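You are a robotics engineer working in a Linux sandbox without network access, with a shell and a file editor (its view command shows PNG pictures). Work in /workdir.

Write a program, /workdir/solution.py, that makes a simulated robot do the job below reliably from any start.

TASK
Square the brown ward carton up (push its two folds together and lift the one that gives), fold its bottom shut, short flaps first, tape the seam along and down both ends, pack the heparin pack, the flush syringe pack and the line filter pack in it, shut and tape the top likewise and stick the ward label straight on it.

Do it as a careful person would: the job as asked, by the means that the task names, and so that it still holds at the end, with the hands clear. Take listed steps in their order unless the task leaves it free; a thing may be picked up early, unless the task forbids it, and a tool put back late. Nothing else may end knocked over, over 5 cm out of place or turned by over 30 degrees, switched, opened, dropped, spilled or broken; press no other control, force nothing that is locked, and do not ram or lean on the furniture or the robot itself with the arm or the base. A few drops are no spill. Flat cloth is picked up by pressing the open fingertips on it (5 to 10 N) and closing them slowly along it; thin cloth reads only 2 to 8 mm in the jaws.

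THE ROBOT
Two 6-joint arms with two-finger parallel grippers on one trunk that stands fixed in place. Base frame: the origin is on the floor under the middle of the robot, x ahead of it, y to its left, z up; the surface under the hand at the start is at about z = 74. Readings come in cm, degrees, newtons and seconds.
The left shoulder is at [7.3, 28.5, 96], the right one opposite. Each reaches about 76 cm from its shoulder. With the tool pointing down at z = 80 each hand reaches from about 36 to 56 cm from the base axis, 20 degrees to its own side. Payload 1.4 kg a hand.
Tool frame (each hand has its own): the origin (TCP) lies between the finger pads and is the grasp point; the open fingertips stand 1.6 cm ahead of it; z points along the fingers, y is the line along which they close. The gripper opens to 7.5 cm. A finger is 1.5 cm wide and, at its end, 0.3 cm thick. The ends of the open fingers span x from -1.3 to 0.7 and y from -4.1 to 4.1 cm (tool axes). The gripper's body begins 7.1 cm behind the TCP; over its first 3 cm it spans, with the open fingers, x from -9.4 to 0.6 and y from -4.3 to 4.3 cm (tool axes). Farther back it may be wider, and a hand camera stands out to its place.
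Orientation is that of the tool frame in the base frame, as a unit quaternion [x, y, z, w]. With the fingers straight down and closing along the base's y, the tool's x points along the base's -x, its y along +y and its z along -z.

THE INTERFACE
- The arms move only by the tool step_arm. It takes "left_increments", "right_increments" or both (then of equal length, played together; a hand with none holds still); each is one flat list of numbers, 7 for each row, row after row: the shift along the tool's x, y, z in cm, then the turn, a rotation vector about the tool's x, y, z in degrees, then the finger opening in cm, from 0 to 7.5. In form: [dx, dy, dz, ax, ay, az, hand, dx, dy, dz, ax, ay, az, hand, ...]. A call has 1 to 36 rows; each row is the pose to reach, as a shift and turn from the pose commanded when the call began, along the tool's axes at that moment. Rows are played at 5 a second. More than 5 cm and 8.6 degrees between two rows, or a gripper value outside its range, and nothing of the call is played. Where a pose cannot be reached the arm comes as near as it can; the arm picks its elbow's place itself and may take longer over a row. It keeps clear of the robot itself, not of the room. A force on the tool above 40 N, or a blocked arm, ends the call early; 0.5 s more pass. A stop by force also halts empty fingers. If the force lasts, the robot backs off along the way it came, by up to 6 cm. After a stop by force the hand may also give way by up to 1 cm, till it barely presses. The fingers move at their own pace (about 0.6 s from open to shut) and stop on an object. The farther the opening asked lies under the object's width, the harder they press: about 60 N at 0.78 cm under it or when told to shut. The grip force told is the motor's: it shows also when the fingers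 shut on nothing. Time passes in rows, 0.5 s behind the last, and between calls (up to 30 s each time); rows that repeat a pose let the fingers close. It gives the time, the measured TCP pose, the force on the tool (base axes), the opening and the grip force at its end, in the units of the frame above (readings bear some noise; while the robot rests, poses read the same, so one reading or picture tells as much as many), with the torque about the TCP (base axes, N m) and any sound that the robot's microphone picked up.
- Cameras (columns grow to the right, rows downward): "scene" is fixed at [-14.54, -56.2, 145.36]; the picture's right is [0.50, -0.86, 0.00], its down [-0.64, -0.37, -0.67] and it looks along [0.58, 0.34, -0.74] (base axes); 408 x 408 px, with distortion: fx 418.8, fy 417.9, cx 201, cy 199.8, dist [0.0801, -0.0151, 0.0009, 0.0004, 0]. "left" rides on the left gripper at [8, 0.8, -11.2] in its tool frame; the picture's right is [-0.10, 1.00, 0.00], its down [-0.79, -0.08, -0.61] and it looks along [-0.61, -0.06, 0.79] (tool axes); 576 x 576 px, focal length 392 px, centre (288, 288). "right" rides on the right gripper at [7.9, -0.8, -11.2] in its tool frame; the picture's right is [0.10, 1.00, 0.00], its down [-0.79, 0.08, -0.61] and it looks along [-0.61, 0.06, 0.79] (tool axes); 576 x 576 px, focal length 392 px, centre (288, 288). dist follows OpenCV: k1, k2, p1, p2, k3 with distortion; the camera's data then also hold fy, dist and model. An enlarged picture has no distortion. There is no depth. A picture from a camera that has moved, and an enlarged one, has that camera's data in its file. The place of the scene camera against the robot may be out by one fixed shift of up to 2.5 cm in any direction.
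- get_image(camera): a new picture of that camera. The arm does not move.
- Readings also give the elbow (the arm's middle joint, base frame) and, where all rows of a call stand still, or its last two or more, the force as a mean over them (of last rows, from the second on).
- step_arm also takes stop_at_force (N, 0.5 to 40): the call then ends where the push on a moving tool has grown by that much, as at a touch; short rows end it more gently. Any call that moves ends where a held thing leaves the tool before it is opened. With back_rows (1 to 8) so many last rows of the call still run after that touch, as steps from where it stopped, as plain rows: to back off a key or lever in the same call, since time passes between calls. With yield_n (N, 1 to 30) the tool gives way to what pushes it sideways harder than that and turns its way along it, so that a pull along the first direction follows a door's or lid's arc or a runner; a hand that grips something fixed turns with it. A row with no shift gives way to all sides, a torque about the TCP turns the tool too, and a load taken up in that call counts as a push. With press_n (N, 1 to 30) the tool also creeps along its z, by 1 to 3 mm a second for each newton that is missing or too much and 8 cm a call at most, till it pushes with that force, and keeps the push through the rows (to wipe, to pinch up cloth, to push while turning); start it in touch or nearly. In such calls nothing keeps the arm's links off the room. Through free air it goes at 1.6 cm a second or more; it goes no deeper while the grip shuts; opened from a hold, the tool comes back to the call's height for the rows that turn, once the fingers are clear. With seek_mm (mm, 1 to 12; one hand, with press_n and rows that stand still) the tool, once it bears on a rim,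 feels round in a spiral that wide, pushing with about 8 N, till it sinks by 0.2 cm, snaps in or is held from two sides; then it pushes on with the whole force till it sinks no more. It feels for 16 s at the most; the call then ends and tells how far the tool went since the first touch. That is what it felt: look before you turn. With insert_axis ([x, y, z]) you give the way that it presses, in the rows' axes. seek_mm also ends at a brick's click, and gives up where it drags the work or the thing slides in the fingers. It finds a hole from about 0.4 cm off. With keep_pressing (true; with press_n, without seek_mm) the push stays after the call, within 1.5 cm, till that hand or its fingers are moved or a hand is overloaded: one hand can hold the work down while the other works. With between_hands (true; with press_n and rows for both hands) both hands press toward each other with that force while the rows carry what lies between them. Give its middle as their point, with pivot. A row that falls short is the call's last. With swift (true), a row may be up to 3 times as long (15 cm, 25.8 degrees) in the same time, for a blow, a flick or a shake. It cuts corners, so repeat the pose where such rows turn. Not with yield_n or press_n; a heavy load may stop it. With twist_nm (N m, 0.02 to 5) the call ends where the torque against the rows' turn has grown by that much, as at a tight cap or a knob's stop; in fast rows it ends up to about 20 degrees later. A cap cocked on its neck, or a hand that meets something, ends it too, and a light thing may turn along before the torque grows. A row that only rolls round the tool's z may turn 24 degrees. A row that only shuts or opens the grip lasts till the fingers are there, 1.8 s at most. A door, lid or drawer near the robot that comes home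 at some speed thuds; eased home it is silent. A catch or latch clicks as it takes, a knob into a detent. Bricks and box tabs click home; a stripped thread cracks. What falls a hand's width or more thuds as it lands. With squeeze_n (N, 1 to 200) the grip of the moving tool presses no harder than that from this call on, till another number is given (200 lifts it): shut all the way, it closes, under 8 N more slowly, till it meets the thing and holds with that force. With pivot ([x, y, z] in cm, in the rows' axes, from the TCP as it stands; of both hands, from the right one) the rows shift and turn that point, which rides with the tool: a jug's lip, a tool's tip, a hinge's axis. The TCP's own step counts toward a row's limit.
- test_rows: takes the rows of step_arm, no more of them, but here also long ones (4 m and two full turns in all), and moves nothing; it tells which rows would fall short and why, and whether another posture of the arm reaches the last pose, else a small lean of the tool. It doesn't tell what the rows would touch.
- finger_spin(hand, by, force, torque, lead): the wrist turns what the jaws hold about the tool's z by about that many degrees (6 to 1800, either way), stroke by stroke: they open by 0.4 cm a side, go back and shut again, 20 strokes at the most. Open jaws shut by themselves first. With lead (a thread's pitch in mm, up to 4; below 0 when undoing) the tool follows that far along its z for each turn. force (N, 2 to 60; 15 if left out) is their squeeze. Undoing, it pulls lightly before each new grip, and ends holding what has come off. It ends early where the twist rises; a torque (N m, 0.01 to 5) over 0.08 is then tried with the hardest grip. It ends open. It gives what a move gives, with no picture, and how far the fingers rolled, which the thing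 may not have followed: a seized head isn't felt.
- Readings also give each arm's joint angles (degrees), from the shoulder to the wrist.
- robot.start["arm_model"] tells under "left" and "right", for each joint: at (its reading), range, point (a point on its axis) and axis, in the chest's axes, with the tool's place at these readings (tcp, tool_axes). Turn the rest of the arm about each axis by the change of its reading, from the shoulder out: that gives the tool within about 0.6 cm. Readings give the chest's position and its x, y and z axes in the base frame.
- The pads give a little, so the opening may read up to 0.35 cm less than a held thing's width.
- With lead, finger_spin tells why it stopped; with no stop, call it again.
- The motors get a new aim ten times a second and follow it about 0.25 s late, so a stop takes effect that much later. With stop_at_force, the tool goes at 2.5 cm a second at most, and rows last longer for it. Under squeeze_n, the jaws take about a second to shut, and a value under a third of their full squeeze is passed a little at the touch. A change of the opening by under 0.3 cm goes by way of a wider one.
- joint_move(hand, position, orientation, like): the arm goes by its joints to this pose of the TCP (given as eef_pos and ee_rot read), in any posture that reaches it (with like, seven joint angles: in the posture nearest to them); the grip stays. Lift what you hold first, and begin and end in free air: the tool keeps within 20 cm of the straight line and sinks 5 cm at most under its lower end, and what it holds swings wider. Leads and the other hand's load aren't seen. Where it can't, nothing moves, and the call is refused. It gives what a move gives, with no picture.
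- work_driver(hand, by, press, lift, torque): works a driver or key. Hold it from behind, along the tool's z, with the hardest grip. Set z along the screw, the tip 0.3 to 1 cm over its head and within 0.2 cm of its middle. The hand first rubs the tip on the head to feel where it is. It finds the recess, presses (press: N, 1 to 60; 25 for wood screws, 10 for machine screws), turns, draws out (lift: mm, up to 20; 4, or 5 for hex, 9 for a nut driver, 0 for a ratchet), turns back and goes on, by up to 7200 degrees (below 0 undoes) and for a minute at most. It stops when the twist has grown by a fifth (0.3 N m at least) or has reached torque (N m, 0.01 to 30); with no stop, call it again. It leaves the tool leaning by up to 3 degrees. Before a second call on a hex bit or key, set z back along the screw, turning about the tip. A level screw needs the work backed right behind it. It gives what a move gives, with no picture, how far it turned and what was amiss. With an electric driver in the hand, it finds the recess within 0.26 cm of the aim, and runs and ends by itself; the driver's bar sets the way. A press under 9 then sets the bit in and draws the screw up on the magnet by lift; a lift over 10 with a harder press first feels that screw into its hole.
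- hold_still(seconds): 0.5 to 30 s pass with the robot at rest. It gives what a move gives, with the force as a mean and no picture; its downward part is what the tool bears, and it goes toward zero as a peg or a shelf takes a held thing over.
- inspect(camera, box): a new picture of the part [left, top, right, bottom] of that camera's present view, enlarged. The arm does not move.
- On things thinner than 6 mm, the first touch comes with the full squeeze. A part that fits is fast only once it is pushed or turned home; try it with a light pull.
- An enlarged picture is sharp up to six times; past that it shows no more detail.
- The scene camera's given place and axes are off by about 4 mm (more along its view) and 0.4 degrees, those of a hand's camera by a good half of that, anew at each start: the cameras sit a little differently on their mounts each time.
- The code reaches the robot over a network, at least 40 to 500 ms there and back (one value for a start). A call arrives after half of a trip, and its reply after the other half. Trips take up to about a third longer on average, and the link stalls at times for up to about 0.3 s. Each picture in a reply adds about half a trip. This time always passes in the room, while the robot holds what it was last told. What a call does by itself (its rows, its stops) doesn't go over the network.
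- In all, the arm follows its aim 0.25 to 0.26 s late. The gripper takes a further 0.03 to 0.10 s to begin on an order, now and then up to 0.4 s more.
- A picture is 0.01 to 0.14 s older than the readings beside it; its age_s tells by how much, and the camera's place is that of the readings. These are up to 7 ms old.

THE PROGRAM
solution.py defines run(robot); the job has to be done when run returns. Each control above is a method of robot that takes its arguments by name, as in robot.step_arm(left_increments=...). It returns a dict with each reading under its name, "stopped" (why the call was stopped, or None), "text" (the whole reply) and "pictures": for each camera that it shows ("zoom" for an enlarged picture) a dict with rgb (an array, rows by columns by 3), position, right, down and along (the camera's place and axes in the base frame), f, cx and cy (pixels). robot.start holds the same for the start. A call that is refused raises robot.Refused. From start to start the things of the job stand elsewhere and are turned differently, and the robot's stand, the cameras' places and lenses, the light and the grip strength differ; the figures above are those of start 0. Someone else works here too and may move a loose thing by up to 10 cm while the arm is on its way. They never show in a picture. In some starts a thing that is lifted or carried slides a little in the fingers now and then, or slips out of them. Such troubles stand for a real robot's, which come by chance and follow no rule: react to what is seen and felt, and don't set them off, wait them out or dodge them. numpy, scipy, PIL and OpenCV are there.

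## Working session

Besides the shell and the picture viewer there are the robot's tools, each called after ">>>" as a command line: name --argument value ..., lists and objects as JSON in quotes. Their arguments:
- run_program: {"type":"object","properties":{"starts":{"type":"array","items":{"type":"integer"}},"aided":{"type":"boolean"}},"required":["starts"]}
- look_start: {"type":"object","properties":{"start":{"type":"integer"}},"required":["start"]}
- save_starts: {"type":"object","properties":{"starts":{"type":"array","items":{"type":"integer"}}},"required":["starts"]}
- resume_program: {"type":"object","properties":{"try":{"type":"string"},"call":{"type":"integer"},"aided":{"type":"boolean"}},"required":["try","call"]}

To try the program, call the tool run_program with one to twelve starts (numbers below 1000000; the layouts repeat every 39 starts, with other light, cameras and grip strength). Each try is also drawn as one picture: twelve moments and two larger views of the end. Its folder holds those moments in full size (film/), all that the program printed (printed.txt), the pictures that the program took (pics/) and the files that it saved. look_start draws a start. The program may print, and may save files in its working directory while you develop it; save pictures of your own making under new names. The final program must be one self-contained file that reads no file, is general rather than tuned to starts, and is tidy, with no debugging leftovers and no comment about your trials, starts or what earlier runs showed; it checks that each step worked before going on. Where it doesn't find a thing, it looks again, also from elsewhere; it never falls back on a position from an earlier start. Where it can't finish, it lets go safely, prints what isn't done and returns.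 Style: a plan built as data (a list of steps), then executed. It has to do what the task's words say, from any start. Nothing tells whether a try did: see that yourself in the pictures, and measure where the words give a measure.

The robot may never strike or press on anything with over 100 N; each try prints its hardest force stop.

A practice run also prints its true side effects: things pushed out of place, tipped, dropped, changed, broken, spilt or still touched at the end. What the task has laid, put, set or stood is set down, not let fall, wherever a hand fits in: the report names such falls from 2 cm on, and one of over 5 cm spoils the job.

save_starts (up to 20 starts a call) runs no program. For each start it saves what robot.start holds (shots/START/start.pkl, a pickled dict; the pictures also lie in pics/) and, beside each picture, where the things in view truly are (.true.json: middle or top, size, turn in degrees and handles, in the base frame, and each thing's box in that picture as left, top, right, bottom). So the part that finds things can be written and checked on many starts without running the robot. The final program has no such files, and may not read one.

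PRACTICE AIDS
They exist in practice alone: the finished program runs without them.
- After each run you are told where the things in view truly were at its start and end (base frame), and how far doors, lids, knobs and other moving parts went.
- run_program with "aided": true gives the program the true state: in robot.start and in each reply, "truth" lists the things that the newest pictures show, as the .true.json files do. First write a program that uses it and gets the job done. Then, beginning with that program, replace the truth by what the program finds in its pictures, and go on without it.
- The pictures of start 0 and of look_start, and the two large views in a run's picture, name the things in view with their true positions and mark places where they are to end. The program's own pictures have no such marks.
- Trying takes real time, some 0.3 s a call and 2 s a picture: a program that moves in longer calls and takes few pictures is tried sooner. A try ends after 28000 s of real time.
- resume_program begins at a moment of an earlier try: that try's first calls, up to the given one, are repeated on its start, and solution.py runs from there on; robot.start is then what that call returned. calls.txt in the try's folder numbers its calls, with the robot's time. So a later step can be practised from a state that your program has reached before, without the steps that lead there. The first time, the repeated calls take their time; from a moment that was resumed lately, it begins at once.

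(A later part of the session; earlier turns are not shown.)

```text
start 1083: the program ran to its end; ended at 1964 s after 870 calls; force stops 0; side effects: none; picture: runs/102_start1083/film.png
truly, at the start (base frame, cm): brown ward carton middle [38.4, -13.8, 74.2], turned -118.0 degrees; heparin pack middle [54.4, 7.4, 76.1], turned 43.0 degrees; brown ward carton inside top [34.2, -11.6, 81.8], turned -118.0 degrees; flush syringe pack middle [58.3, -2.9, 75.8], turned -141.0 degrees; line filter pack middle [68.0, 5.7, 76.0], turned -51.0 degrees; ward label middle [67.5, -10.4, 81.5], turned -112.0 degrees; brown ward carton front bottom flap middle [30.3, -9.5, 74.2], turned to 0.0 degrees (shut 90.0, open 0.0); brown ward carton left bottom flap middle [32.3, -6.6, 74.8], turned to 0.0 degrees (shut 90.0, open 0.0); brown ward carton back bottom flap middle [23.3, -22.7, 75.1], turned to 0.0 degrees (shut 90.0, open 0.0); brown ward carton left wall middle [40.0, -10.7, 74.8], turned to 2.0 degrees (shut 90.0, open 0.0); brown ward carton back wall middle [31.3, -27.0, 75.1], turned to 178.0 degrees (shut 90.0, open 0.0); brown ward carton front top flap middle [46.4, -18.1, 74.2], turned to 0.0 degrees (shut 90.0, open 0.0); brown ward carton left top flap middle [47.7, -14.8, 74.8], turned to 0.0 degrees (shut 90.0, open 0.0); brown ward carton back top flap middle [39.4, -31.3, 75.1], turned to 0.0 degrees (shut 90.0, open 0.0); carton leaflet middle [51.9, -51.2, 87.3], turned -130.0 degrees; label feeder middle [69.9, -11.3, 77.7], turned -112.0 degrees
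truly, at the end (base frame, cm): ward label middle [44.4, -15.3, 85.0], turned -148.0 degrees; red tape gun middle [10.7, -50.5, 76.9], turned -39.0 degrees; yellow band vial middle [-1.8, -59.0, 77.5], turned -105.0 degrees; blue band vial middle [3.9, -65.0, 77.5], turned -166.0 degrees; green band vial middle [9.2, -70.1, 77.5], turned -125.0 degrees; red band vial middle [-7.3, -53.5, 77.5], turned -145.0 degrees; brown ward carton back wall middle [35.9, -21.4, 79.5], turned to 90.1 degrees (shut 90.0, open 0.0); brown ward carton back top flap middle [39.1, -19.2, 84.8], turned to 90.3 degrees (shut 90.0, open 0.0); carton leaflet middle [51.9, -51.2, 87.3], turned -130.0 degrees; brown ward carton left wall middle [35.9, -7.8, 79.5], turned to 89.9 degrees (shut 90.0, open 0.0); brown ward carton left top flap middle [38.0, -10.9, 84.4], turned to 90.0 degrees (shut 90.0, open 0.0); brown ward carton front top flap middle [45.4, -14.8, 84.8], turned to 90.3 degrees (shut 90.0, open 0.0)
truly, parts that move: brown ward carton front bottom flap turns from 90 (shut) to 0 (open) degrees: 0 at the start, -0.5 to 90.4 on the way, 90 at the end; brown ward carton left bottom flap turns from 90 (shut) to 0 (open) degrees: 0 at the start, -44.7 to 149.1 on the way, 89.7 at the end; brown ward carton back bottom flap turns from 90 (shut) to 0 (open) degrees: 0 at the start, -1.5 to 90.3 on the way, 90 at the end; brown ward carton left wall turns from 90 (shut) to 0 (open) degrees: 2 at the start, 2 to 135 on the way, 89.9 at the end; brown ward carton back wall turns from 90 (shut) to 0 (open) degrees: 178 at the start, 45 to 178 on the way, 90.1 at the end; brown ward carton front top flap turns from 90 (shut) to 0 (open) degrees: 0 at the start, -1.9 to 90.4 on the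 way, 90.3 at the end; brown ward carton left top flap turns from 90 (shut) to 0 (open) degrees: 0 at the start, -2 to 135.4 on the way, 90 at the end; brown ward carton back top flap turns from 90 (shut) to 0 (open) degrees: 0 at the start, -1.8 to 90.4 on the way, 90.3 at the end
381 Trouble while trying to pack the heparin pack: stopped in row 8 (right hand): the held thing left the tool; the commanded pose is now the measured one
685 Trouble while trying to tape the top: stopped in row 10 (right hand): the held thing left the tool; the commanded pose is now the measured one
870 The carton is packed, taped and labelled.

start 1084: the program ran to its end; ended at 1533 s after 721 calls; force stops 0; side effects: none; picture: runs/102_start1084/film.png
truly, at the start (base frame, cm): heparin pack middle [44.7, 1.0, 76.1], turned -137.0 degrees; brown ward carton inside top [32.9, -24.4, 81.8], turned -135.0 degrees; flush syringe pack middle [54.1, -12.5, 75.8], turned -127.0 degrees; line filter pack middle [64.4, -30.3, 76.0], turned 153.0 degrees; ward label middle [70.1, -17.8, 81.5], turned -135.0 degrees; brown ward carton back top flap middle [32.1, -44.8, 75.1], turned to 0.0 degrees (shut 90.0, open 0.0); brown ward carton back wall middle [25.6, -38.3, 75.1], turned to 178.0 degrees (shut 90.0, open 0.0); brown ward carton front top flap middle [42.7, -34.2, 74.2], turned to 0.0 degrees (shut 90.0, open 0.0); brown ward carton left top flap middle [44.9, -31.4, 74.8], turned to 0.0 degrees (shut 90.0, open 0.0); brown ward carton left bottom flap middle [32.5, -19.1, 74.8], turned to 0.0 degrees (shut 90.0, open 0.0); brown ward carton back bottom flap middle [19.1, -31.9, 75.1], turned to 0.0 degrees (shut 90.0, open 0.0); brown ward carton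 left wall middle [38.7, -25.2, 74.8], turned to 2.0 degrees (shut 90.0, open 0.0); brown ward carton front bottom flap middle [29.7, -21.3, 74.2], turned to 0.0 degrees (shut 90.0, open 0.0); carton leaflet middle [59.1, -61.2, 87.3], turned -135.0 degrees; red tape gun middle [9.5, -59.2, 76.9], turned -35.0 degrees
truly, at the end (base frame, cm): brown ward carton middle [47.8, -16.7, 79.5], turned -60.0 degrees; heparin pack middle [41.8, -15.3, 76.8], turned -67.0 degrees; brown ward carton inside top [41.1, -20.5, 74.8], turned -60.0 degrees; flush syringe pack middle [40.4, -25.8, 76.5], turned 120.0 degrees; line filter pack middle [48.2, -24.6, 76.7], turned 118.0 degrees; ward label middle [70.1, -17.8, 81.5], turned -135.0 degrees; red tape gun middle [42.2, -43.4, 76.7], turned 122.0 degrees; brown ward carton back top flap middle [36.8, -23.1, 87.6], turned to 43.6 degrees (shut 90.0, open 0.0); brown ward carton back wall middle [34.5, -24.4, 79.5], turned to 90.2 degrees (shut 90.0, open 0.0); brown ward carton right top flap middle [44.8, -26.9, 84.7], turned to 86.5 degrees (shut 90.0, open 0.0); brown ward carton right wall middle [46.7, -30.2, 79.5], turned to 89.8 degrees (shut 90.0, open 0.0); brown ward carton left wall middle [35.5, -10.9, 79.5], turned to 89.8 degrees (shut 90.0, open 0.0); brown ward carton back bottom flap middle [37.8, -22.5, 74.2], turned to 89.9 degrees (shut 90.0, open 0.0); blue band vial middle [0.2, -75.2, 77.5], turned -165.0 degrees; brown ward carton left top flap middle [37.5, -14.1, 84.7], turned to 86.6 degrees (shut 90.0, open 0.0); brown ward carton right bottom flap middle [44.8, -26.9, 74.6], turned to 89.7 degrees (shut 90.0, open 0.0)
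truly, parts that move: brown ward carton back top flap turns from 90 (shut) to 0 (open) degrees: 0 at the start, -1.8 to 77.8 on the way, 43.6 at the end; brown ward carton back wall turns from 90 (shut) to 0 (open) degrees: 178 at the start, 45 to 178 on the way, 90.2 at the end; brown ward carton front top flap turns from 90 (shut) to 0 (open) degrees: 0 at the start, -0.3 to 79.6 on the way, 44.6 at the end; brown ward carton left top flap turns from 90 (shut) to 0 (open) degrees: 0 at the start, 0 to 135.5 on the way, 86.6 at the end; brown ward carton left bottom flap turns from 90 (shut) to 0 (open) degrees: 0 at the start, -45.4 to 151.8 on the way, 89.7 at the end; brown ward carton back bottom flap turns from 90 (shut) to 0 (open) degrees: 0 at the start, -1.5 to 90.3 on the way, 89.9 at the end; brown ward carton left wall turns from 90 (shut) to 0 (open) degrees: 2 at the start, 2 to 135 on the way, 89.8 at the end; brown ward carton front bottom flap turns from 90 (shut) to 0 (open) degrees: 0 at the start, -0.1 to 90.4 on the way, 89.9 at the end
582 Trouble while trying to tape the top: stopped in row 19 (right hand): the held thing left the tool; the commanded pose is now the measured one
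620 Trouble while trying to tape the top: the tape gun is nowhere to be seen
655 Trouble while trying to tape the top: the tape gun is nowhere to be seen
689 Trouble while trying to tape the top: the tape gun is nowhere to be seen
721 Trouble while trying to tape the top: the tape gun is nowhere to be seen
721 Not done: tape the top; make room at the label feeder; stick the label on; put the tape gun back; clear the hands

start 1085: the program ran to its end; ended at 1581 s after 720 calls; force stops 0; side effects: none; picture: runs/102_start1085/film.png
truly, at the start (base frame, cm): heparin pack middle [52.2, -16.8, 76.1], turned 144.0 degrees; brown ward carton inside top [36.4, -27.9, 81.8], turned -135.0 degrees; flush syringe pack middle [62.9, -11.7, 75.8], turned 155.0 degrees; line filter pack middle [64.6, -34.6, 76.0], turned -3.0 degrees; ward label middle [73.7, -21.4, 81.5], turned -135.0 degrees; brown ward carton back bottom flap middle [22.7, -35.4, 75.1], turned to 0.0 degrees (shut 90.0, open 0.0); brown ward carton front bottom flap middle [33.3, -24.8, 74.2], turned to 0.0 degrees (shut 90.0, open 0.0); brown ward carton left bottom flap middle [36.0, -22.6, 74.8], turned to 0.0 degrees (shut 90.0, open 0.0); brown ward carton right bottom flap middle [20.5, -38.2, 74.4], turned to -0.0 degrees (shut 90.0, open 0.0); brown ward carton back wall middle [29.1, -41.9, 75.1], turned to 178.0 degrees (shut 90.0, open 0.0); brown ward carton left wall middle [42.2, -28.8, 74.8], turned to 2.0 degrees (shut 90.0, open 0.0); brown ward carton right wall middle [26.6, -44.4, 74.4], turned to 2.0 degrees (shut 90.0, open 0.0); brown ward carton back top flap middle [35.6, -48.3, 75.1], turned to 0.0 degrees (shut 90.0, open 0.0); brown ward carton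 front top flap middle [46.2, -37.7, 74.2], turned to 0.0 degrees (shut 90.0, open 0.0); brown ward carton left top flap middle [48.4, -35.0, 74.8], turned to 0.0 degrees (shut 90.0, open 0.0); brown ward carton right top flap middle [32.8, -50.5, 74.4], turned to -0.0 degrees (shut 90.0, open 0.0)
truly, at the end (base frame, cm): brown ward carton middle [45.0, -18.8, 79.5], turned -59.0 degrees; ward label middle [41.0, -21.2, 85.0], turned -152.0 degrees; red tape gun middle [11.6, -60.4, 76.9], turned -31.0 degrees; brown ward carton back wall middle [31.9, -26.7, 79.5], turned to 90.3 degrees (shut 90.0, open 0.0); brown ward carton back top flap middle [35.2, -24.7, 84.8], turned to 90.1 degrees (shut 90.0, open 0.0); brown ward carton right wall middle [44.2, -32.3, 79.5], turned to 89.7 degrees (shut 90.0, open 0.0); brown ward carton front top flap middle [41.8, -20.7, 84.8], turned to 90.3 degrees (shut 90.0, open 0.0); blue band vial middle [3.7, -78.7, 77.5], turned -165.0 degrees; green band vial middle [9.3, -84.2, 77.5], turned -125.0 degrees
truly, parts that move: brown ward carton back bottom flap turns from 90 (shut) to 0 (open) degrees: 0 at the start, -1.5 to 90.3 on the way, 90 at the end; brown ward carton front bottom flap turns from 90 (shut) to 0 (open) degrees: 0 at the start, 0 to 90.4 on the way, 90 at the end; brown ward carton left bottom flap turns from 90 (shut) to 0 (open) degrees: 0 at the start, -46 to 150.2 on the way, 89.7 at the end; brown ward carton right bottom flap turns from 90 (shut) to 0 (open) degrees: -0 at the start, -0 to 149.8 on the way, 89.7 at the end; brown ward carton back wall turns from 90 (shut) to 0 (open) degrees: 178 at the start, 45 to 178 on the way, 90.3 at the end; brown ward carton left wall turns from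 90 (shut) to 0 (open) degrees: 2 at the start, 2 to 135 on the way, 89.7 at the end; brown ward carton right wall turns from 90 (shut) to 0 (open) degrees: 2 at the start, 2 to 135 on the way, 89.7 at the end; brown ward carton back top flap turns from 90 (shut) to 0 (open) degrees: 0 at the start, -1.7 to 90.4 on the way, 90.1 at the end
720 The carton is packed, taped and labelled.

start 1086: the program ran to its end; ended at 1464 s after 709 calls; force stops 0; side effects: none; picture: runs/102_start1086/film.png
truly, at the start (base frame, cm): brown ward carton middle [35.0, -20.7, 74.2], turned -154.0 degrees; heparin pack middle [42.9, -0.4, 76.1], turned 66.0 degrees; brown ward carton inside top [32.9, -16.4, 81.8], turned -154.0 degrees; flush syringe pack middle [59.4, -0.2, 75.8], turned -137.0 degrees; line filter pack middle [56.4, -17.4, 76.0], turned 149.0 degrees; ward label middle [70.0, -7.4, 81.5], turned -148.0 degrees; brown ward carton left wall middle [38.2, -19.2, 74.8], turned to 2.0 degrees (shut 90.0, open 0.0); brown ward carton front top flap middle [39.0, -28.9, 74.2], turned to 0.0 degrees (shut 90.0, open 0.0); brown ward carton left top flap middle [42.0, -27.0, 74.8], turned to 0.0 degrees (shut 90.0, open 0.0); brown ward carton back wall middle [21.5, -27.2, 75.1], turned to 178.0 degrees (shut 90.0, open 0.0); brown ward carton front bottom flap middle [31.0, -12.5, 74.2], turned to 0.0 degrees (shut 90.0, open 0.0); brown ward carton left bottom flap middle [34.4, -11.3, 74.8], turned to 0.0 degrees (shut 90.0, open 0.0); brown ward carton back top flap middle [25.5, -35.4, 75.1], turned to 0.0 degrees (shut 90.0, open 0.0); brown ward carton back bottom flap middle [17.5, -19.0, 75.1], turned to 0.0 degrees (shut 90.0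, open 0.0); carton leaflet middle [54.9, -48.9, 87.3], turned -134.0 degrees; red tape gun middle [16.6, -57.4, 76.9], turned -45.0 degrees
truly, at the end (base frame, cm): brown ward carton middle [46.7, -16.6, 79.5], turned -58.0 degrees; ward label middle [38.5, -21.3, 85.0], turned -146.0 degrees; red tape gun middle [16.7, -57.3, 76.9], turned -44.0 degrees; brown ward carton back wall middle [33.6, -24.7, 79.5], turned to 90.1 degrees (shut 90.0, open 0.0); yellow band vial middle [-5.3, -62.6, 77.5], turned -105.0 degrees; blue band vial middle [0.2, -68.1, 77.5], turned -165.0 degrees; brown ward carton back top flap middle [36.9, -22.7, 84.8], turned to 90.3 degrees (shut 90.0, open 0.0); red band vial middle [-10.8, -57.1, 77.5], turned -145.0 degrees; green band vial middle [5.7, -73.6, 77.5], turned -125.0 degrees; brown ward carton right top flap middle [44.0, -26.9, 84.4], turned to 90.0 degrees (shut 90.0, open 0.0); brown ward carton right wall middle [46.0, -30.2, 79.5], turned to 89.9 degrees (shut 90.0, open 0.0); brown ward carton left top flap middle [36.3, -14.4, 84.4], turned to 90.0 degrees (shut 90.0, open 0.0); brown ward carton front top flap middle [43.5, -18.6, 84.8], turned to 90.2 degrees (shut 90.0, open 0.0); carton leaflet middle [54.9, -48.9, 87.3], turned -134.0 degrees; brown ward carton left wall middle [34.3, -11.1, 79.5], turned to 89.9 degrees (shut 90.0, open 0.0)
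truly, parts that move: brown ward carton left wall turns from 90 (shut) to 0 (open) degrees: 2 at the start, 2 to 135 on the way, 89.9 at the end; brown ward carton front top flap turns from 90 (shut) to 0 (open) degrees: 0 at the start, -0.3 to 90.4 on the way, 90.2 at the end; brown ward carton left top flap turns from 90 (shut) to 0 (open) degrees: 0 at the start, -1.5 to 132.8 on the way, 90 at the end; brown ward carton back wall turns from 90 (shut) to 0 (open) degrees: 178 at the start, 45 to 178 on the way, 90.1 at the end; brown ward carton front bottom flap turns from 90 (shut) to 0 (open) degrees: 0 at the start, 0 to 90.5 on the way, 90 at the end; brown ward carton left bottom flap turns from 90 (shut) to 0 (open) degrees: 0 at the start, -45.7 to 146.6 on the way, 89.7 at the end; brown ward carton back top flap turns from 90 (shut) to 0 (open) degrees: 0 at the start, -0.9 to 90.4 on the way, 90.3 at the end; brown ward carton back bottom flap turns from 90 (shut) to 0 (open) degrees: 0 at the start, -1.5 to 90.4 on the way, 90 at the end
709 The carton is packed, taped and labelled.

start 1087: the program ran to its end; ended at 1586 s after 744 calls; force stops 0; side effects: none; picture: runs/102_start1087/film.png
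truly, at the start (base frame, cm): brown ward carton middle [47.1, -21.1, 74.2], turned -121.0 degrees; heparin pack middle [64.1, 7.2, 76.1], turned -20.0 degrees; brown ward carton inside top [43.0, -18.6, 81.8], turned -121.0 degrees; flush syringe pack middle [47.1, 2.1, 75.8], turned 133.0 degrees; line filter pack middle [63.5, -7.9, 76.0], turned 84.0 degrees; ward label middle [71.5, -17.1, 81.5], turned -122.0 degrees; brown ward carton back bottom flap middle [31.5, -29.2, 75.1], turned to 0.0 degrees (shut 90.0, open 0.0); brown ward carton front bottom flap middle [39.3, -16.3, 74.2], turned to 0.0 degrees (shut 90.0, open 0.0); brown ward carton left bottom flap middle [41.4, -13.5, 74.8], turned to 0.0 degrees (shut 90.0, open 0.0); brown ward carton right bottom flap middle [30.0, -32.4, 74.4], turned to -0.0 degrees (shut 90.0, open 0.0); brown ward carton back wall middle [39.3, -33.9, 75.1], turned to 178.0 degrees (shut 90.0, open 0.0); brown ward carton left wall middle [48.9, -18.1, 74.8], turned to 2.0 degrees (shut 90.0, open 0.0); brown ward carton right wall middle [37.5, -36.9, 74.4], turned to 2.0 degrees (shut 90.0, open 0.0); brown ward carton back top flap middle [47.1, -38.6, 75.1], turned to 0.0 degrees (shut 90.0, open 0.0); brown ward carton front top flap middle [54.9, -25.8, 74.2], turned to 0.0 degrees (shut 90.0, open 0.0); brown ward carton left top flap middle [56.4, -22.6, 74.8], turned to 0.0 degrees (shut 90.0, open 0.0)
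truly, at the end (base frame, cm): brown ward carton middle [46.9, -17.6, 79.5], turned -54.0 degrees; ward label middle [43.5, -21.0, 85.0], turned -143.0 degrees; red tape gun middle [23.1, -51.7, 76.9], turned -20.0 degrees; blue band vial middle [3.7, -64.6, 77.5], turned -165.0 degrees; yellow band vial middle [-1.8, -59.0, 77.5], turned -105.0 degrees; green band vial middle [9.2, -70.1, 77.5], turned -125.0 degrees; brown ward carton back wall middle [34.5, -26.6, 79.5], turned to 90.2 degrees (shut 90.0, open 0.0); brown ward carton back top flap middle [37.6, -24.4, 84.8], turned to 90.2 degrees (shut 90.0, open 0.0); brown ward carton right top flap middle [45.0, -28.1, 84.4], turned to 90.0 degrees (shut 90.0, open 0.0); brown ward carton left top flap middle [36.4, -16.2, 84.4], turned to 90.0 degrees (shut 90.0, open 0.0); brown ward carton right wall middle [47.2, -31.2, 79.5], turned to 89.8 degrees (shut 90.0, open 0.0); brown ward carton front top flap middle [43.8, -19.9, 84.8], turned to 90.3 degrees (shut 90.0, open 0.0); brown ward carton left wall middle [34.2, -13.1, 79.5], turned to 89.8 degrees (shut 90.0, open 0.0)
truly, parts that move: brown ward carton back bottom flap turns from 90 (shut) to 0 (open) degrees: 0 at the start, -1.5 to 90.4 on the way, 90 at the end; brown ward carton front bottom flap turns from 90 (shut) to 0 (open) degrees: 0 at the start, -0.6 to 90.4 on the way, 90 at the end; brown ward carton left bottom flap turns from 90 (shut) to 0 (open) degrees: 0 at the start, -44.6 to 150.2 on the way, 89.7 at the end; brown ward carton right bottom flap turns from 90 (shut) to 0 (open) degrees: -0 at the start, -0.8 to 153 on the way, 89.7 at the end; brown ward carton back wall turns from 90 (shut) to 0 (open) degrees: 178 at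 the start, 45 to 178 on the way, 90.2 at the end; brown ward carton left wall turns from 90 (shut) to 0 (open) degrees: 2 at the start, 2 to 135 on the way, 89.8 at the end; brown ward carton right wall turns from 90 (shut) to 0 (open) degrees: 2 at the start, 2 to 135 on the way, 89.8 at the end; brown ward carton back top flap turns from 90 (shut) to 0 (open) degrees: 0 at the start, -1.6 to 90.4 on the way, 90.2 at the end
744 The carton is packed, taped and labelled.

start 1090: the program ran to its end; ended at 1931 s after 889 calls; force stops 0; side effects: none; picture: runs/102_start1090/film.png
truly, at the start (base frame, cm): heparin pack middle [46.5, -10.3, 76.1], turned -142.0 degrees; brown ward carton inside top [33.7, -31.1, 81.8], turned -147.0 degrees; flush syringe pack middle [57.5, -23.1, 75.8], turned -176.0 degrees; line filter pack middle [62.9, -9.7, 76.0], turned 30.0 degrees; ward label middle [68.3, -34.2, 81.5], turned -129.0 degrees; brown ward carton front bottom flap middle [31.3, -27.4, 74.2], turned to 0.0 degrees (shut 90.0, open 0.0); brown ward carton left bottom flap middle [34.4, -25.9, 74.8], turned to 0.0 degrees (shut 90.0, open 0.0); brown ward carton back bottom flap middle [18.7, -35.6, 75.1], turned to 0.0 degrees (shut 90.0, open 0.0); brown ward carton left wall middle [39.2, -33.2, 74.8], turned to 2.0 degrees (shut 90.0, open 0.0); brown ward carton back wall middle [23.7, -43.3, 75.1], turned to 178.0 degrees (shut 90.0, open 0.0); brown ward carton right wall middle [20.7, -45.2, 74.4], turned to 2.0 degrees (shut 90.0, open 0.0); brown ward carton left top flap middle [43.9, -40.5, 74.8], turned to 0.0 degrees (shut 90.0, open 0.0); brown ward carton front top flap middle [41.2, -42.8, 74.2], turned to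 0.0 degrees (shut 90.0, open 0.0); brown ward carton back top flap middle [28.6, -50.9, 75.1], turned to 0.0 degrees (shut 90.0, open 0.0); brown ward carton right top flap middle [25.5, -52.5, 74.4], turned to -0.0 degrees (shut 90.0, open 0.0); red tape gun middle [15.4, -67.8, 76.9], turned -14.0 degrees
truly, at the end (base frame, cm): brown ward carton middle [46.8, -15.4, 79.5], turned -40.0 degrees; ward label middle [43.5, -20.2, 85.0], turned -139.0 degrees; red tape gun middle [13.7, -69.2, 76.9], turned -21.0 degrees; brown ward carton back wall middle [36.8, -27.2, 79.5], turned to 90.2 degrees (shut 90.0, open 0.0); brown ward carton back top flap middle [39.3, -24.3, 84.8], turned to 90.2 degrees (shut 90.0, open 0.0); brown ward carton left wall middle [33.3, -14.1, 79.5], turned to 89.8 degrees (shut 90.0, open 0.0); brown ward carton left top flap middle [36.2, -16.6, 84.4], turned to 90.0 degrees (shut 90.0, open 0.0); brown ward carton front top flap middle [44.3, -18.4, 84.8], turned to 90.3 degrees (shut 90.0, open 0.0); blue band vial middle [0.2, -82.2, 77.5], turned -165.0 degrees
truly, parts that move: brown ward carton front bottom flap turns from 90 (shut) to 0 (open) degrees: 0 at the start, 0 to 90.4 on the way, 90 at the end; brown ward carton left bottom flap turns from 90 (shut) to 0 (open) degrees: 0 at the start, -45.9 to 150.8 on the way, 89.7 at the end; brown ward carton back bottom flap turns from 90 (shut) to 0 (open) degrees: 0 at the start, -0.9 to 90.3 on the way, 90 at the end; brown ward carton left wall turns from 90 (shut) to 0 (open) degrees: 2 at the start, 2 to 135 on the way, 89.8 at the end; brown ward carton back wall turns from 90 (shut) to 0 (open) degrees: 178 at the start, 45 to 178 on the way, 90.2 at the end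; brown ward carton right wall turns from 90 (shut) to 0 (open) degrees: 2 at the start, 2 to 135 on the way, 89.8 at the end; brown ward carton left top flap turns from 90 (shut) to 0 (open) degrees: 0 at the start, -0.9 to 135.5 on the way, 90 at the end; brown ward carton front top flap turns from 90 (shut) to 0 (open) degrees: 0 at the start, -0.8 to 90.4 on the way, 90.3 at the end
624 Trouble while trying to tape the top: stopped in row 10 (right hand): the held thing left the tool; the commanded pose is now the measured one
799 Trouble while trying to stick the label on: the label does not lie straight on the carton
822 Trouble while trying to stick the label on: the label does not lie straight on the carton
843 Trouble while trying to stick the label on: the label does not lie straight on the carton
864 Trouble while trying to stick the label on: the label does not lie straight on the carton
888 Trouble while trying to stick the label on: the label does not lie straight on the carton
889 Not done: stick the label on; put the tape gun back; clear the hands
```

```bash
cd /workdir && ls runs | tail -15 && wc -l src/*.py && cat src/j_upright.py
```

```text
101_start1041
101_start1042
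101_start1043
102_start1065
102_start1069
102_start1072
102_start1075
102_start1076
102_start1077
102_start1083
102_start1084
102_start1085
102_start1086
102_start1087
102_start1090
   259 src/a_geometry.py
   182 src/b_driver.py
   164 src/c_room.py
   254 src/d_vision.py
   211 src/e_things.py
   168 src/f_scene.py
    97 src/g_slide.py
   276 src/h_square.py
   159 src/i_fold.py
   313 src/j_tape.py
   176 src/j_upright.py
    82 src/k_turn.py
   122 src/l_pack.py
   204 src/m_label.py
    91 src/n_plan.py
  2758 total


# ---------------------------------------------------------------- a tape gun that has fallen

PLATE = Box(level(4.3, -2.3, 0.15, -11), (20.5, 5.5, 0.3))
LIES = [(0, 0), (0, 180), (-10, 90), (-10, 270), (40, 270)]  # the pitch and roll in which it may come to rest
LOOSE = 10  # a squeeze in which the gun swings by its weight
GUN_CORNERS = np.vstack([box.corners() for _, box in SHAPES[GUN]] + [PLATE.corners()])


def lying_gun(x, y, yaw, pitch, roll):
    """The frame of a gun that lies any way up, with its roll over x, y."""
    frame = placing(np.array([x, y, 0]), turn(Z * yaw) @ turn(Y * pitch) @ turn(X * roll), HUB - Z * 2.5)
    return frame + Z * (TABLE - frame.at(GUN_CORNERS)[:, 2].min())


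def gun_as_seen(frame, eye):
    """The gun's parts that face the eye, the nearer ones last."""
    *body, (colour, hub) = parts_of(GUN, frame)
    along, _, side = frame.local(eye)
    behind = [(colour, Drum(hub.pose @ Pose(Z * -4.9), hub.size)), ('steel', Box(frame @ PLATE.pose, PLATE.size))]
    return (body if along > 0 else body[1:] + body[:1]) + [(colour, hub)] * int(side > HUB[2]) + behind * int(side < 0)


def search_gun(views, starts):
    """The lie that explains the pictures best, the evidence for it, and the share of its pixels that agree."""
    covers = [Cover([view], ['red', 'dark', 'tape', 'steel']) for view in views]

    def sums(lie):
        frame = lying_gun(*lie)
        return np.sum([cover.sums(gun_as_seen(frame, view.eye.p)) for cover, view in zip(covers, views)], axis=0)

    def score(lie):
        return sums(lie)[0] - 3 * abs(wrap(lie[4], 90)) - (0.1 + 3 * abs(cos(lie[4]))) * abs(lie[3] + 2)

    tries = sorted((climb(score, start, (2.5, 2.5, 15, 10, 0), 1) for start in starts), key=lambda pair: -pair[0])[:6]
    _, lie = max((climb(score, start, (1.2, 1.2, 8, 6, 6), 3) for _, start in tries), key=lambda pair: pair[0])
    total, area = sums(lie)
    return lie, total, 0.5 + 0.5 * total / max(1, area)


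def handle_grips(roll):
    """The grips from above on the handle of a gun that is rolled over this far."""
    down, body = turn(X * -roll) @ -Z, Obstacles({'plate': PLATE, 'roll': SHAPES[GUN][3][1]})
    grips = [Pose([x, -1.75, 2.9], axes(down * cos(lean) + X * sin(lean), x=X * s))
             for x in ((-12.5,) if roll == -180 else (-7.5, -9)) for lean in range(-45, 46, 15) for s in (1, -1)]
    return [grip for grip in grips if min(body.nearest(carried(grip @ Pose(Z * -back), hand_balls(opening)))[0]
                                          for back in (0, 2, 4) for opening in (HANDLE, 6)) > 0.6]


def way_up(frame, grip, roll):
    """The hand's poses as it lifts the gun; one that lies upside down, till it hangs from the loose fingers."""
    start, azimuth = frame @ grip, radial('right', frame.p)
    if roll != -180:
        return [start + Z * 11 - heading(azimuth) * 3]
    top = post('right', azimuth, 42, TABLE + 33, 62 if grip.R[1, 1] > 0 else 35)
    return [start.toward(top, 0.5), top]


def hanging(grip):
    """The grip that this one has turned into once the gun hangs."""
    return Pose(grip.p, axes(heading(0, 40 if grip.R[1, 1] > 0 else -43), y=grip.R[:, 1]))


def way_down(end, grip, roll):
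    """The hand's poses as it sets the gun down; a hanging one, nose first."""
    if roll != -180:
        return [end @ grip + Z * 5, end @ grip]
    poses = [end.turned(end.R[:, 1] * angle, end.at(15.3, 0, 0)) @ hanging(grip) for angle in (52, 39, 26, 13, 0)]
    last = end @ Pose(grip.p, axes(heading(0, -65), y=grip.R[:, 1]))
    return [poses[0] + Z * 5] + [Pose(pose.p, poses[0].toward(last, k / 4).R) for k, pose in enumerate(poses)]


class Retriever(Taper):
    def find_fallen_gun(self):
        """Looks for the gun round about where it fell, and then straight at it. Returns how it lies."""
        carton = self.carton.frame if self.carton else foot(self.places['flat carton'])
        walls = Obstacles(self.desk.boxes)
        sights = [('right', self.middle(GUN)), ('right', carton.at(-22, 10, -12)), ('right', foot(self.gun_home).at(15, 0, 0)),
                  ('left', carton.at(0, -18, -12)), ('right', carton.at(-20, -10, -12)), ('left', carton.at(18, 0, -12))]
        self.put(GUN, None)
        for hand, target in sights:
            views, lies = [], []
            for distance, pitch in ((50, 65), (42, 70), (32, 55)):
                try:
                    views = views[-1:] + [view.beside(self.screens()) for view in self.watch(hand, target, distance, pitch)]
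                except Trouble:
                    break
                seeds = [spot for spot, area in blobs(views[-1:], 'tape', 6) if area > 6 and walls.nearest(np.r_[spot, 0][None])[0] > 0]
                if not seeds:
                    break
                lie, total, share = search_gun(views, lies + [(*seed[:2], yaw, *rest) for seed in seeds[:3] for yaw in range(0, 360, 30) for rest in LIES])
                print('   fallen', hand, lie.round(1), round(total), round(share, 2), [LOG['T'].get('red tape gun', {}).get(k) for k in ('centre', 'yaw', 'tilt')])  #dev
                target, lies = lying_gun(*lie).at(0, 0, 2.9), [lie]
                self.put(GUN, lying_gun(*lie) if total > 80 and share > 0.65 else None)
                if distance < 40 and total > 300 and share > 0.65:
                    self.rest('left')
                    return lie
            self.rest(hand)
        self.put(GUN, self.gun_home)
        raise Trouble('the tape gun is nowhere to be seen')

    def righting(self, lie):
        """The best grip to right the gun by, and the frame to let it go in, so that it settles on its plate."""
        frame, roll = lying_gun(*lie), wrap(90 * round(lie[4] / 90))
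        gauge, fixed = self.gauge('right', 6, (GUN, 'table', 'arm')), Obstacles({**self.things, **TRUNK}, (GUN,))
        ends = [(np.hypot(x, y) * 0.03 + abs(yaw) * 0.005,
                 lying_gun(*foot(self.gun_home).at(x, y, 0)[:2], self.gun_home[2] + yaw, 0, 35 * sin(roll)))
                for x, y, yaw in product(range(6, 37, 6), range(-6, 19, 6), range(-180, 180, 20))]
        ends = [(cost + max(0, 4 - gap) * 0.8, end) for cost, end in ends for gap in [fixed.nearest(carried(end, BALLS[GUN]))[0]] if gap > 1]
        best = -99, None
        for grip in handle_grips(roll):
            keys = self.grip_keys(frame, grip) + way_up(frame, grip, roll)
            first, angles = gauge(keys)[0], inverse('right', keys[-1])[0]
            if first > 0.3:
                choices = [(cost + 0.015 * abs(inverse('right', way_down(end, grip, roll)[0])[0] - angles).max(), end) for cost, end in ends]
                score, end, room, _ = self.best('right', choices, lambda end: way_down(end, grip, roll), opening=6, skip=(GUN, 'table', 'arm'))
                if room > 0.6 and score + min(first, 2) > best[0]:
                    best = score + min(first, 2), (grip, end, roll)
        return best[1]

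    def right_gun(self, lie, grip, end, roll):
        self.arrive('right', self.grip_keys(lying_gun(*lie), grip)[1], 6)
        frame = lying_gun(*search_gun([view.beside(self.screens()) for view in self.look('right')], [lie])[0])
        hangs, (above, *down) = roll == -180, way_down(end, grip, roll)
        if not self.take(GUN, grip, 6, HANDLE, Z, LOOSE if hangs else 200, frame):
            return
        insist(self.move, 'right', way_up(frame, grip, roll)[-1], speed=1.2, spin=4)
        if hangs:
            self.grip('right', 0)
            self.hold, self.lying = hanging(grip), end.turned(end.R[:, 1] * 30, end.at(15.3, 0, 0))
            self.load['right'] = carried(self.hold.inverse(), BALLS[GUN])
        self.keep_hold()
        self.travel('right', above)
        if hangs:
            self.move('right', down[0] + Z, speed=0.8)
            self.grip('right', 0, LOOSE)
            for pose in down[1:]:
                insist(self.move, 'right', pose, speed=1)
            self.hold = end.inverse() @ down[-1]
        self.lay(GUN, end, 6)

    def drag_gun(self, lie):
        """Draws the gun into the open under a fingertip."""
        frame, fixed = lying_gun(*lie), Obstacles(self.things, (GUN,))
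        top = np.r_[lie[:2], max(box.corners()[:, 2].max() for colour, box in parts_of(GUN, frame)[3:])]
        middle = foot(self.gun_home).at(22, 6, 0)

        def worth(way):
            room = min(fixed.nearest(carried(frame + way * far, BALLS[GUN]))[0] + 3 - far / 4 for far in (6, 12))
            return min(room, 1) + 2 * bool(self.righting(lie + np.r_[way[:2] * 12, ZERO])) + way @ unit(middle - top)

        way = max(map(heading, range(0, 360, 30)), key=worth)
        R = self.choose('right', postures('right', top, (-30, -15, 0, 15, 30), (48, 54, 66, 80)),
                        lambda R: [placing(top + way * far + Z, R, TIP) for far in (0, 12)], opening=0, skip=(GUN,))
        pose = placing(top, R, TIP)
        self.arrive('right', pose + Z * 2.5, 0)
        pose -= Z * (self.touch('right', pose + Z * 1.2, -Z) - 1.2)
        self.move('right', *[pushing('right', pose + way * far, (way * 0.35 - Z) * 9) for far in (0, 12)], speed=1.2, rows=2)
        self.move('right', pose + way * 12 + Z * 5, speed=1.5)
        self.put(GUN, frame + way * 12)

    def retrieve_gun(self):
        """Finds a gun that has fallen, and gets it to lie on its plate again."""
        for _ in range(7):
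            lie = self.find_fallen_gun()
            if abs(wrap(lie[4])) < 45:
                self.put(GUN, self.places[GUN])
                return self.locate(GUN, 'right', self.look('right'))
            way = self.righting(lie)
            print('   righting', way and (way[0].p, way[0].R[:, 2], way[1].p, way[1].yaw))  #dev
            if way:
                self.right_gun(lie, *way)
            else:
                self.drag_gun(lie)
        raise Trouble('the tape gun could not be laid on its plate')
```

```bash
cd /workdir && awk '/== 14 /{f=1} f' runs/102_start1084/log.txt | cut -c1-220 | tail -70; ls runs/102_start1084
```

```text
calls.txt
film
film.png
log.txt
pics
printed.txt
solution.py
state_016_1.pkl
state_087_2.pkl
state_087_3.pkl
state_157_4.pkl
state_185_5.pkl
state_264_6.pkl
state_290_7.pkl
state_290_8.pkl
state_341_9.pkl
state_379_10.pkl
state_444_11.pkl
state_458_12.pkl
state_533_13.pkl
state_561_14.pkl
views.pkl
```

```bash
cd /workdir && grep -n "==" runs/102_start1084/log.txt | tail -8 | cut -c1-200; tail -60 runs/102_start1084/log.txt | cut -c1-230
```

```text
81:== 6 turn_over #290 114s cpu 49 
83:== 7 choose_pack_site #290 0s cpu 49 
91:== 8 pack #341 129s cpu 54 
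97:== 9 pack #379 96s cpu 55 
105:== 10 pack #444 125s cpu 59 
108:== 11 straighten #458 37s cpu 61 
127:== 12 fold_short_flaps #533 251s cpu 67 
135:== 13 fold_long_flaps #561 102s cpu 70 
#540 twisted 82
   carton [ 44.2 -22.6 115.4  -0.   81.2  -0.9  82.   44.5] 257 0.9 
   carton [ 44.1 -22.6 115.8  -0.3  80.7  -1.   81.9  -1.2] 183 0.65 
#552 pinched inner [ 0.  -9.8  5.8] [ 0.    1.   -0.09]
#554 twisted 82
   carton [ 44.6 -22.3 115.   -0.1  80.9  43.2  83.1  44.8] 261 0.97 
== 13 fold_long_flaps #561 102s cpu 70 
#565 carried
   carton [ 41.3 -23.6 123.3  -0.2  79.4  41.6  83.4  44.2] 261 0.98 
   take tape gun -0.04
   gun in hand [ 0.    0.   -0.5  -0.75  0.   -0.75] [-0.04 -0.03  0.01 -0.08  2.37 -0.1 ] [0.38 0.37 0.39 1.4  1.51 1.41] 40 0.83 [ 0.01 -0.02  0.09] 
  ! 582 ['heard: rip, snap']
Trouble while trying to tape the top: stopped in row 19 (right hand): the held thing left the tool; the commanded pose is now the measured one
TROUBLE 582 Slip ['tape:2082', 'run_gun:2040', 'move:413', 'play:378']
   carton [ 40.5 -21.  119.6  -0.3  77.   42.   84.   44.2] 265 0.94 
   fallen right [ 44.9 -20.9 290.  -30.  270. ] 69 0.89 [None, None, None]
   fallen right [ 36.5 -28.9 302.   20.   90. ] 73 0.9 [None, None, None]
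   fallen right [ 40.4 -31.3  19.   -6.  180. ] 122 0.95 [None, None, None]
   fallen right [ 43.3 -32.  174.   -1.5   0. ] 35 0.74 [None, None, None]
   fallen right [ 43.7 -32.3 277.    0.  183. ] 91 0.69 [None, None, None]
   fallen right [ 39.2 -31.2 183.  -14.    0. ] 257 0.87 [None, None, None]
   fallen right [ 40.4 -40.3 120.   -3.  180. ] 237 0.77 [None, None, None]
   fallen right [ 40.4 -40.3 122.   -3.  180. ] 273 0.66 [None, None, None]
   fallen right [ 40.4 -40.3 120.   -1.5 186. ] 302 0.64 [None, None, None]
Trouble while trying to tape the top: the tape gun is nowhere to be seen
TROUBLE 620 Trouble ['retrieve_gun:2249', 'find_fallen_gun:2184']
   carton [ 40.5 -20.8 119.5   0.1  76.   42.   84.7  43.9] 264 0.93 
   fallen right [-33.6 -79.  375.   -8.5 270. ] 21 0.93 [None, None, None]
   fallen right [ -46.4 -112.4  135.     4.5  270. ] 22 0.6 [None, None, None]
   fallen right [ -52.  -139.2  148.    40.    90. ] 11 0.52 [None, None, None]
   fallen right [ 43.6 -32.  336.   -1.5 180. ] 33 0.72 [None, None, None]
   fallen right [ 43.3 -32.  325.   -1.5 180. ] 77 0.74 [None, None, None]
   fallen right [ 43.3 -32.3 325.   -1.5 180. ] 161 0.81 [None, None, None]
   fallen right [ 40.  -40.3 122.   -6.  180. ] 229 0.8 [None, None, None]
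   fallen right [ 40.  -40.3 122.   -6.  180. ] 255 0.66 [None, None, None]
   fallen right [ 40.  -40.3 122.   -3.  192. ] 252 0.61 [None, None, None]
Trouble while trying to tape the top: the tape gun is nowhere to be seen
TROUBLE 655 Trouble ['retrieve_gun:2249', 'find_fallen_gun:2184']
   carton [ 40.5 -20.8 119.5  -0.   76.   41.6  84.6  43.9] 264 0.93 
   fallen right [-33.7 -79.3 375.  -10.  270. ] 17 0.9 [None, None, None]
   fallen right [ -47.9 -105.8  165.    31.5   90. ] 53 0.61 [None, None, None]
   fallen right [ -50.6 -135.6  150.    46.    90. ] 59 0.55 [None, None, None]
   fallen right [ 48.6 -29.5 203.   -1.   90. ] 21 0.95 [None, None, None]
   fallen right [ 45.9 -16.8 309.   -8.  270. ] 42 0.85 [None, None, None]
   fallen right [ 40.  -40.2 122.   -6.  178.5] 236 0.78 [None, None, None]
   fallen right [ 40.  -40.2 122.   -6.  178.5] 259 0.66 [None, None, None]
   fallen right [ 44.6 -24.2 360.  -10.  270. ] 65 0.99 [None, None, None]
Trouble while trying to tape the top: the tape gun is nowhere to be seen
TROUBLE 689 Trouble ['retrieve_gun:2249', 'find_fallen_gun:2184']
   carton [ 40.5 -20.8 119.6  -0.2  75.5  42.2  84.2  44.1] 271 0.94 
   fallen right [  15.  -104.3  278.    -2.   270. ] 0 0.5 [None, None, None]
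   fallen right [ 43.5 -32.1 334.   -1.5 180. ] 24 0.65 [None, None, None]
   fallen right [ 43.3 -32.1 326.   -1.5 180. ] 70 0.7 [None, None, None]
   fallen right [ 43.3 -32.1 326.   -1.5 180. ] 167 0.86 [None, None, None]
   fallen right [ 40.  -40.1 122.   -6.  178.5] 233 0.78 [None, None, None]
   fallen right [ 40.  -40.1 122.   -6.  180. ] 248 0.65 [None, None, None]
   fallen right [ 40.3 -40.7 124.   -7.5 192. ] 300 0.65 [None, None, None]
Trouble while trying to tape the top: the tape gun is nowhere to be seen
TROUBLE 721 Trouble ['retrieve_gun:2249', 'find_fallen_gun:2184']
Not done: tape the top; make room at the label feeder; stick the label on; put the tape gun back; clear the hands
```

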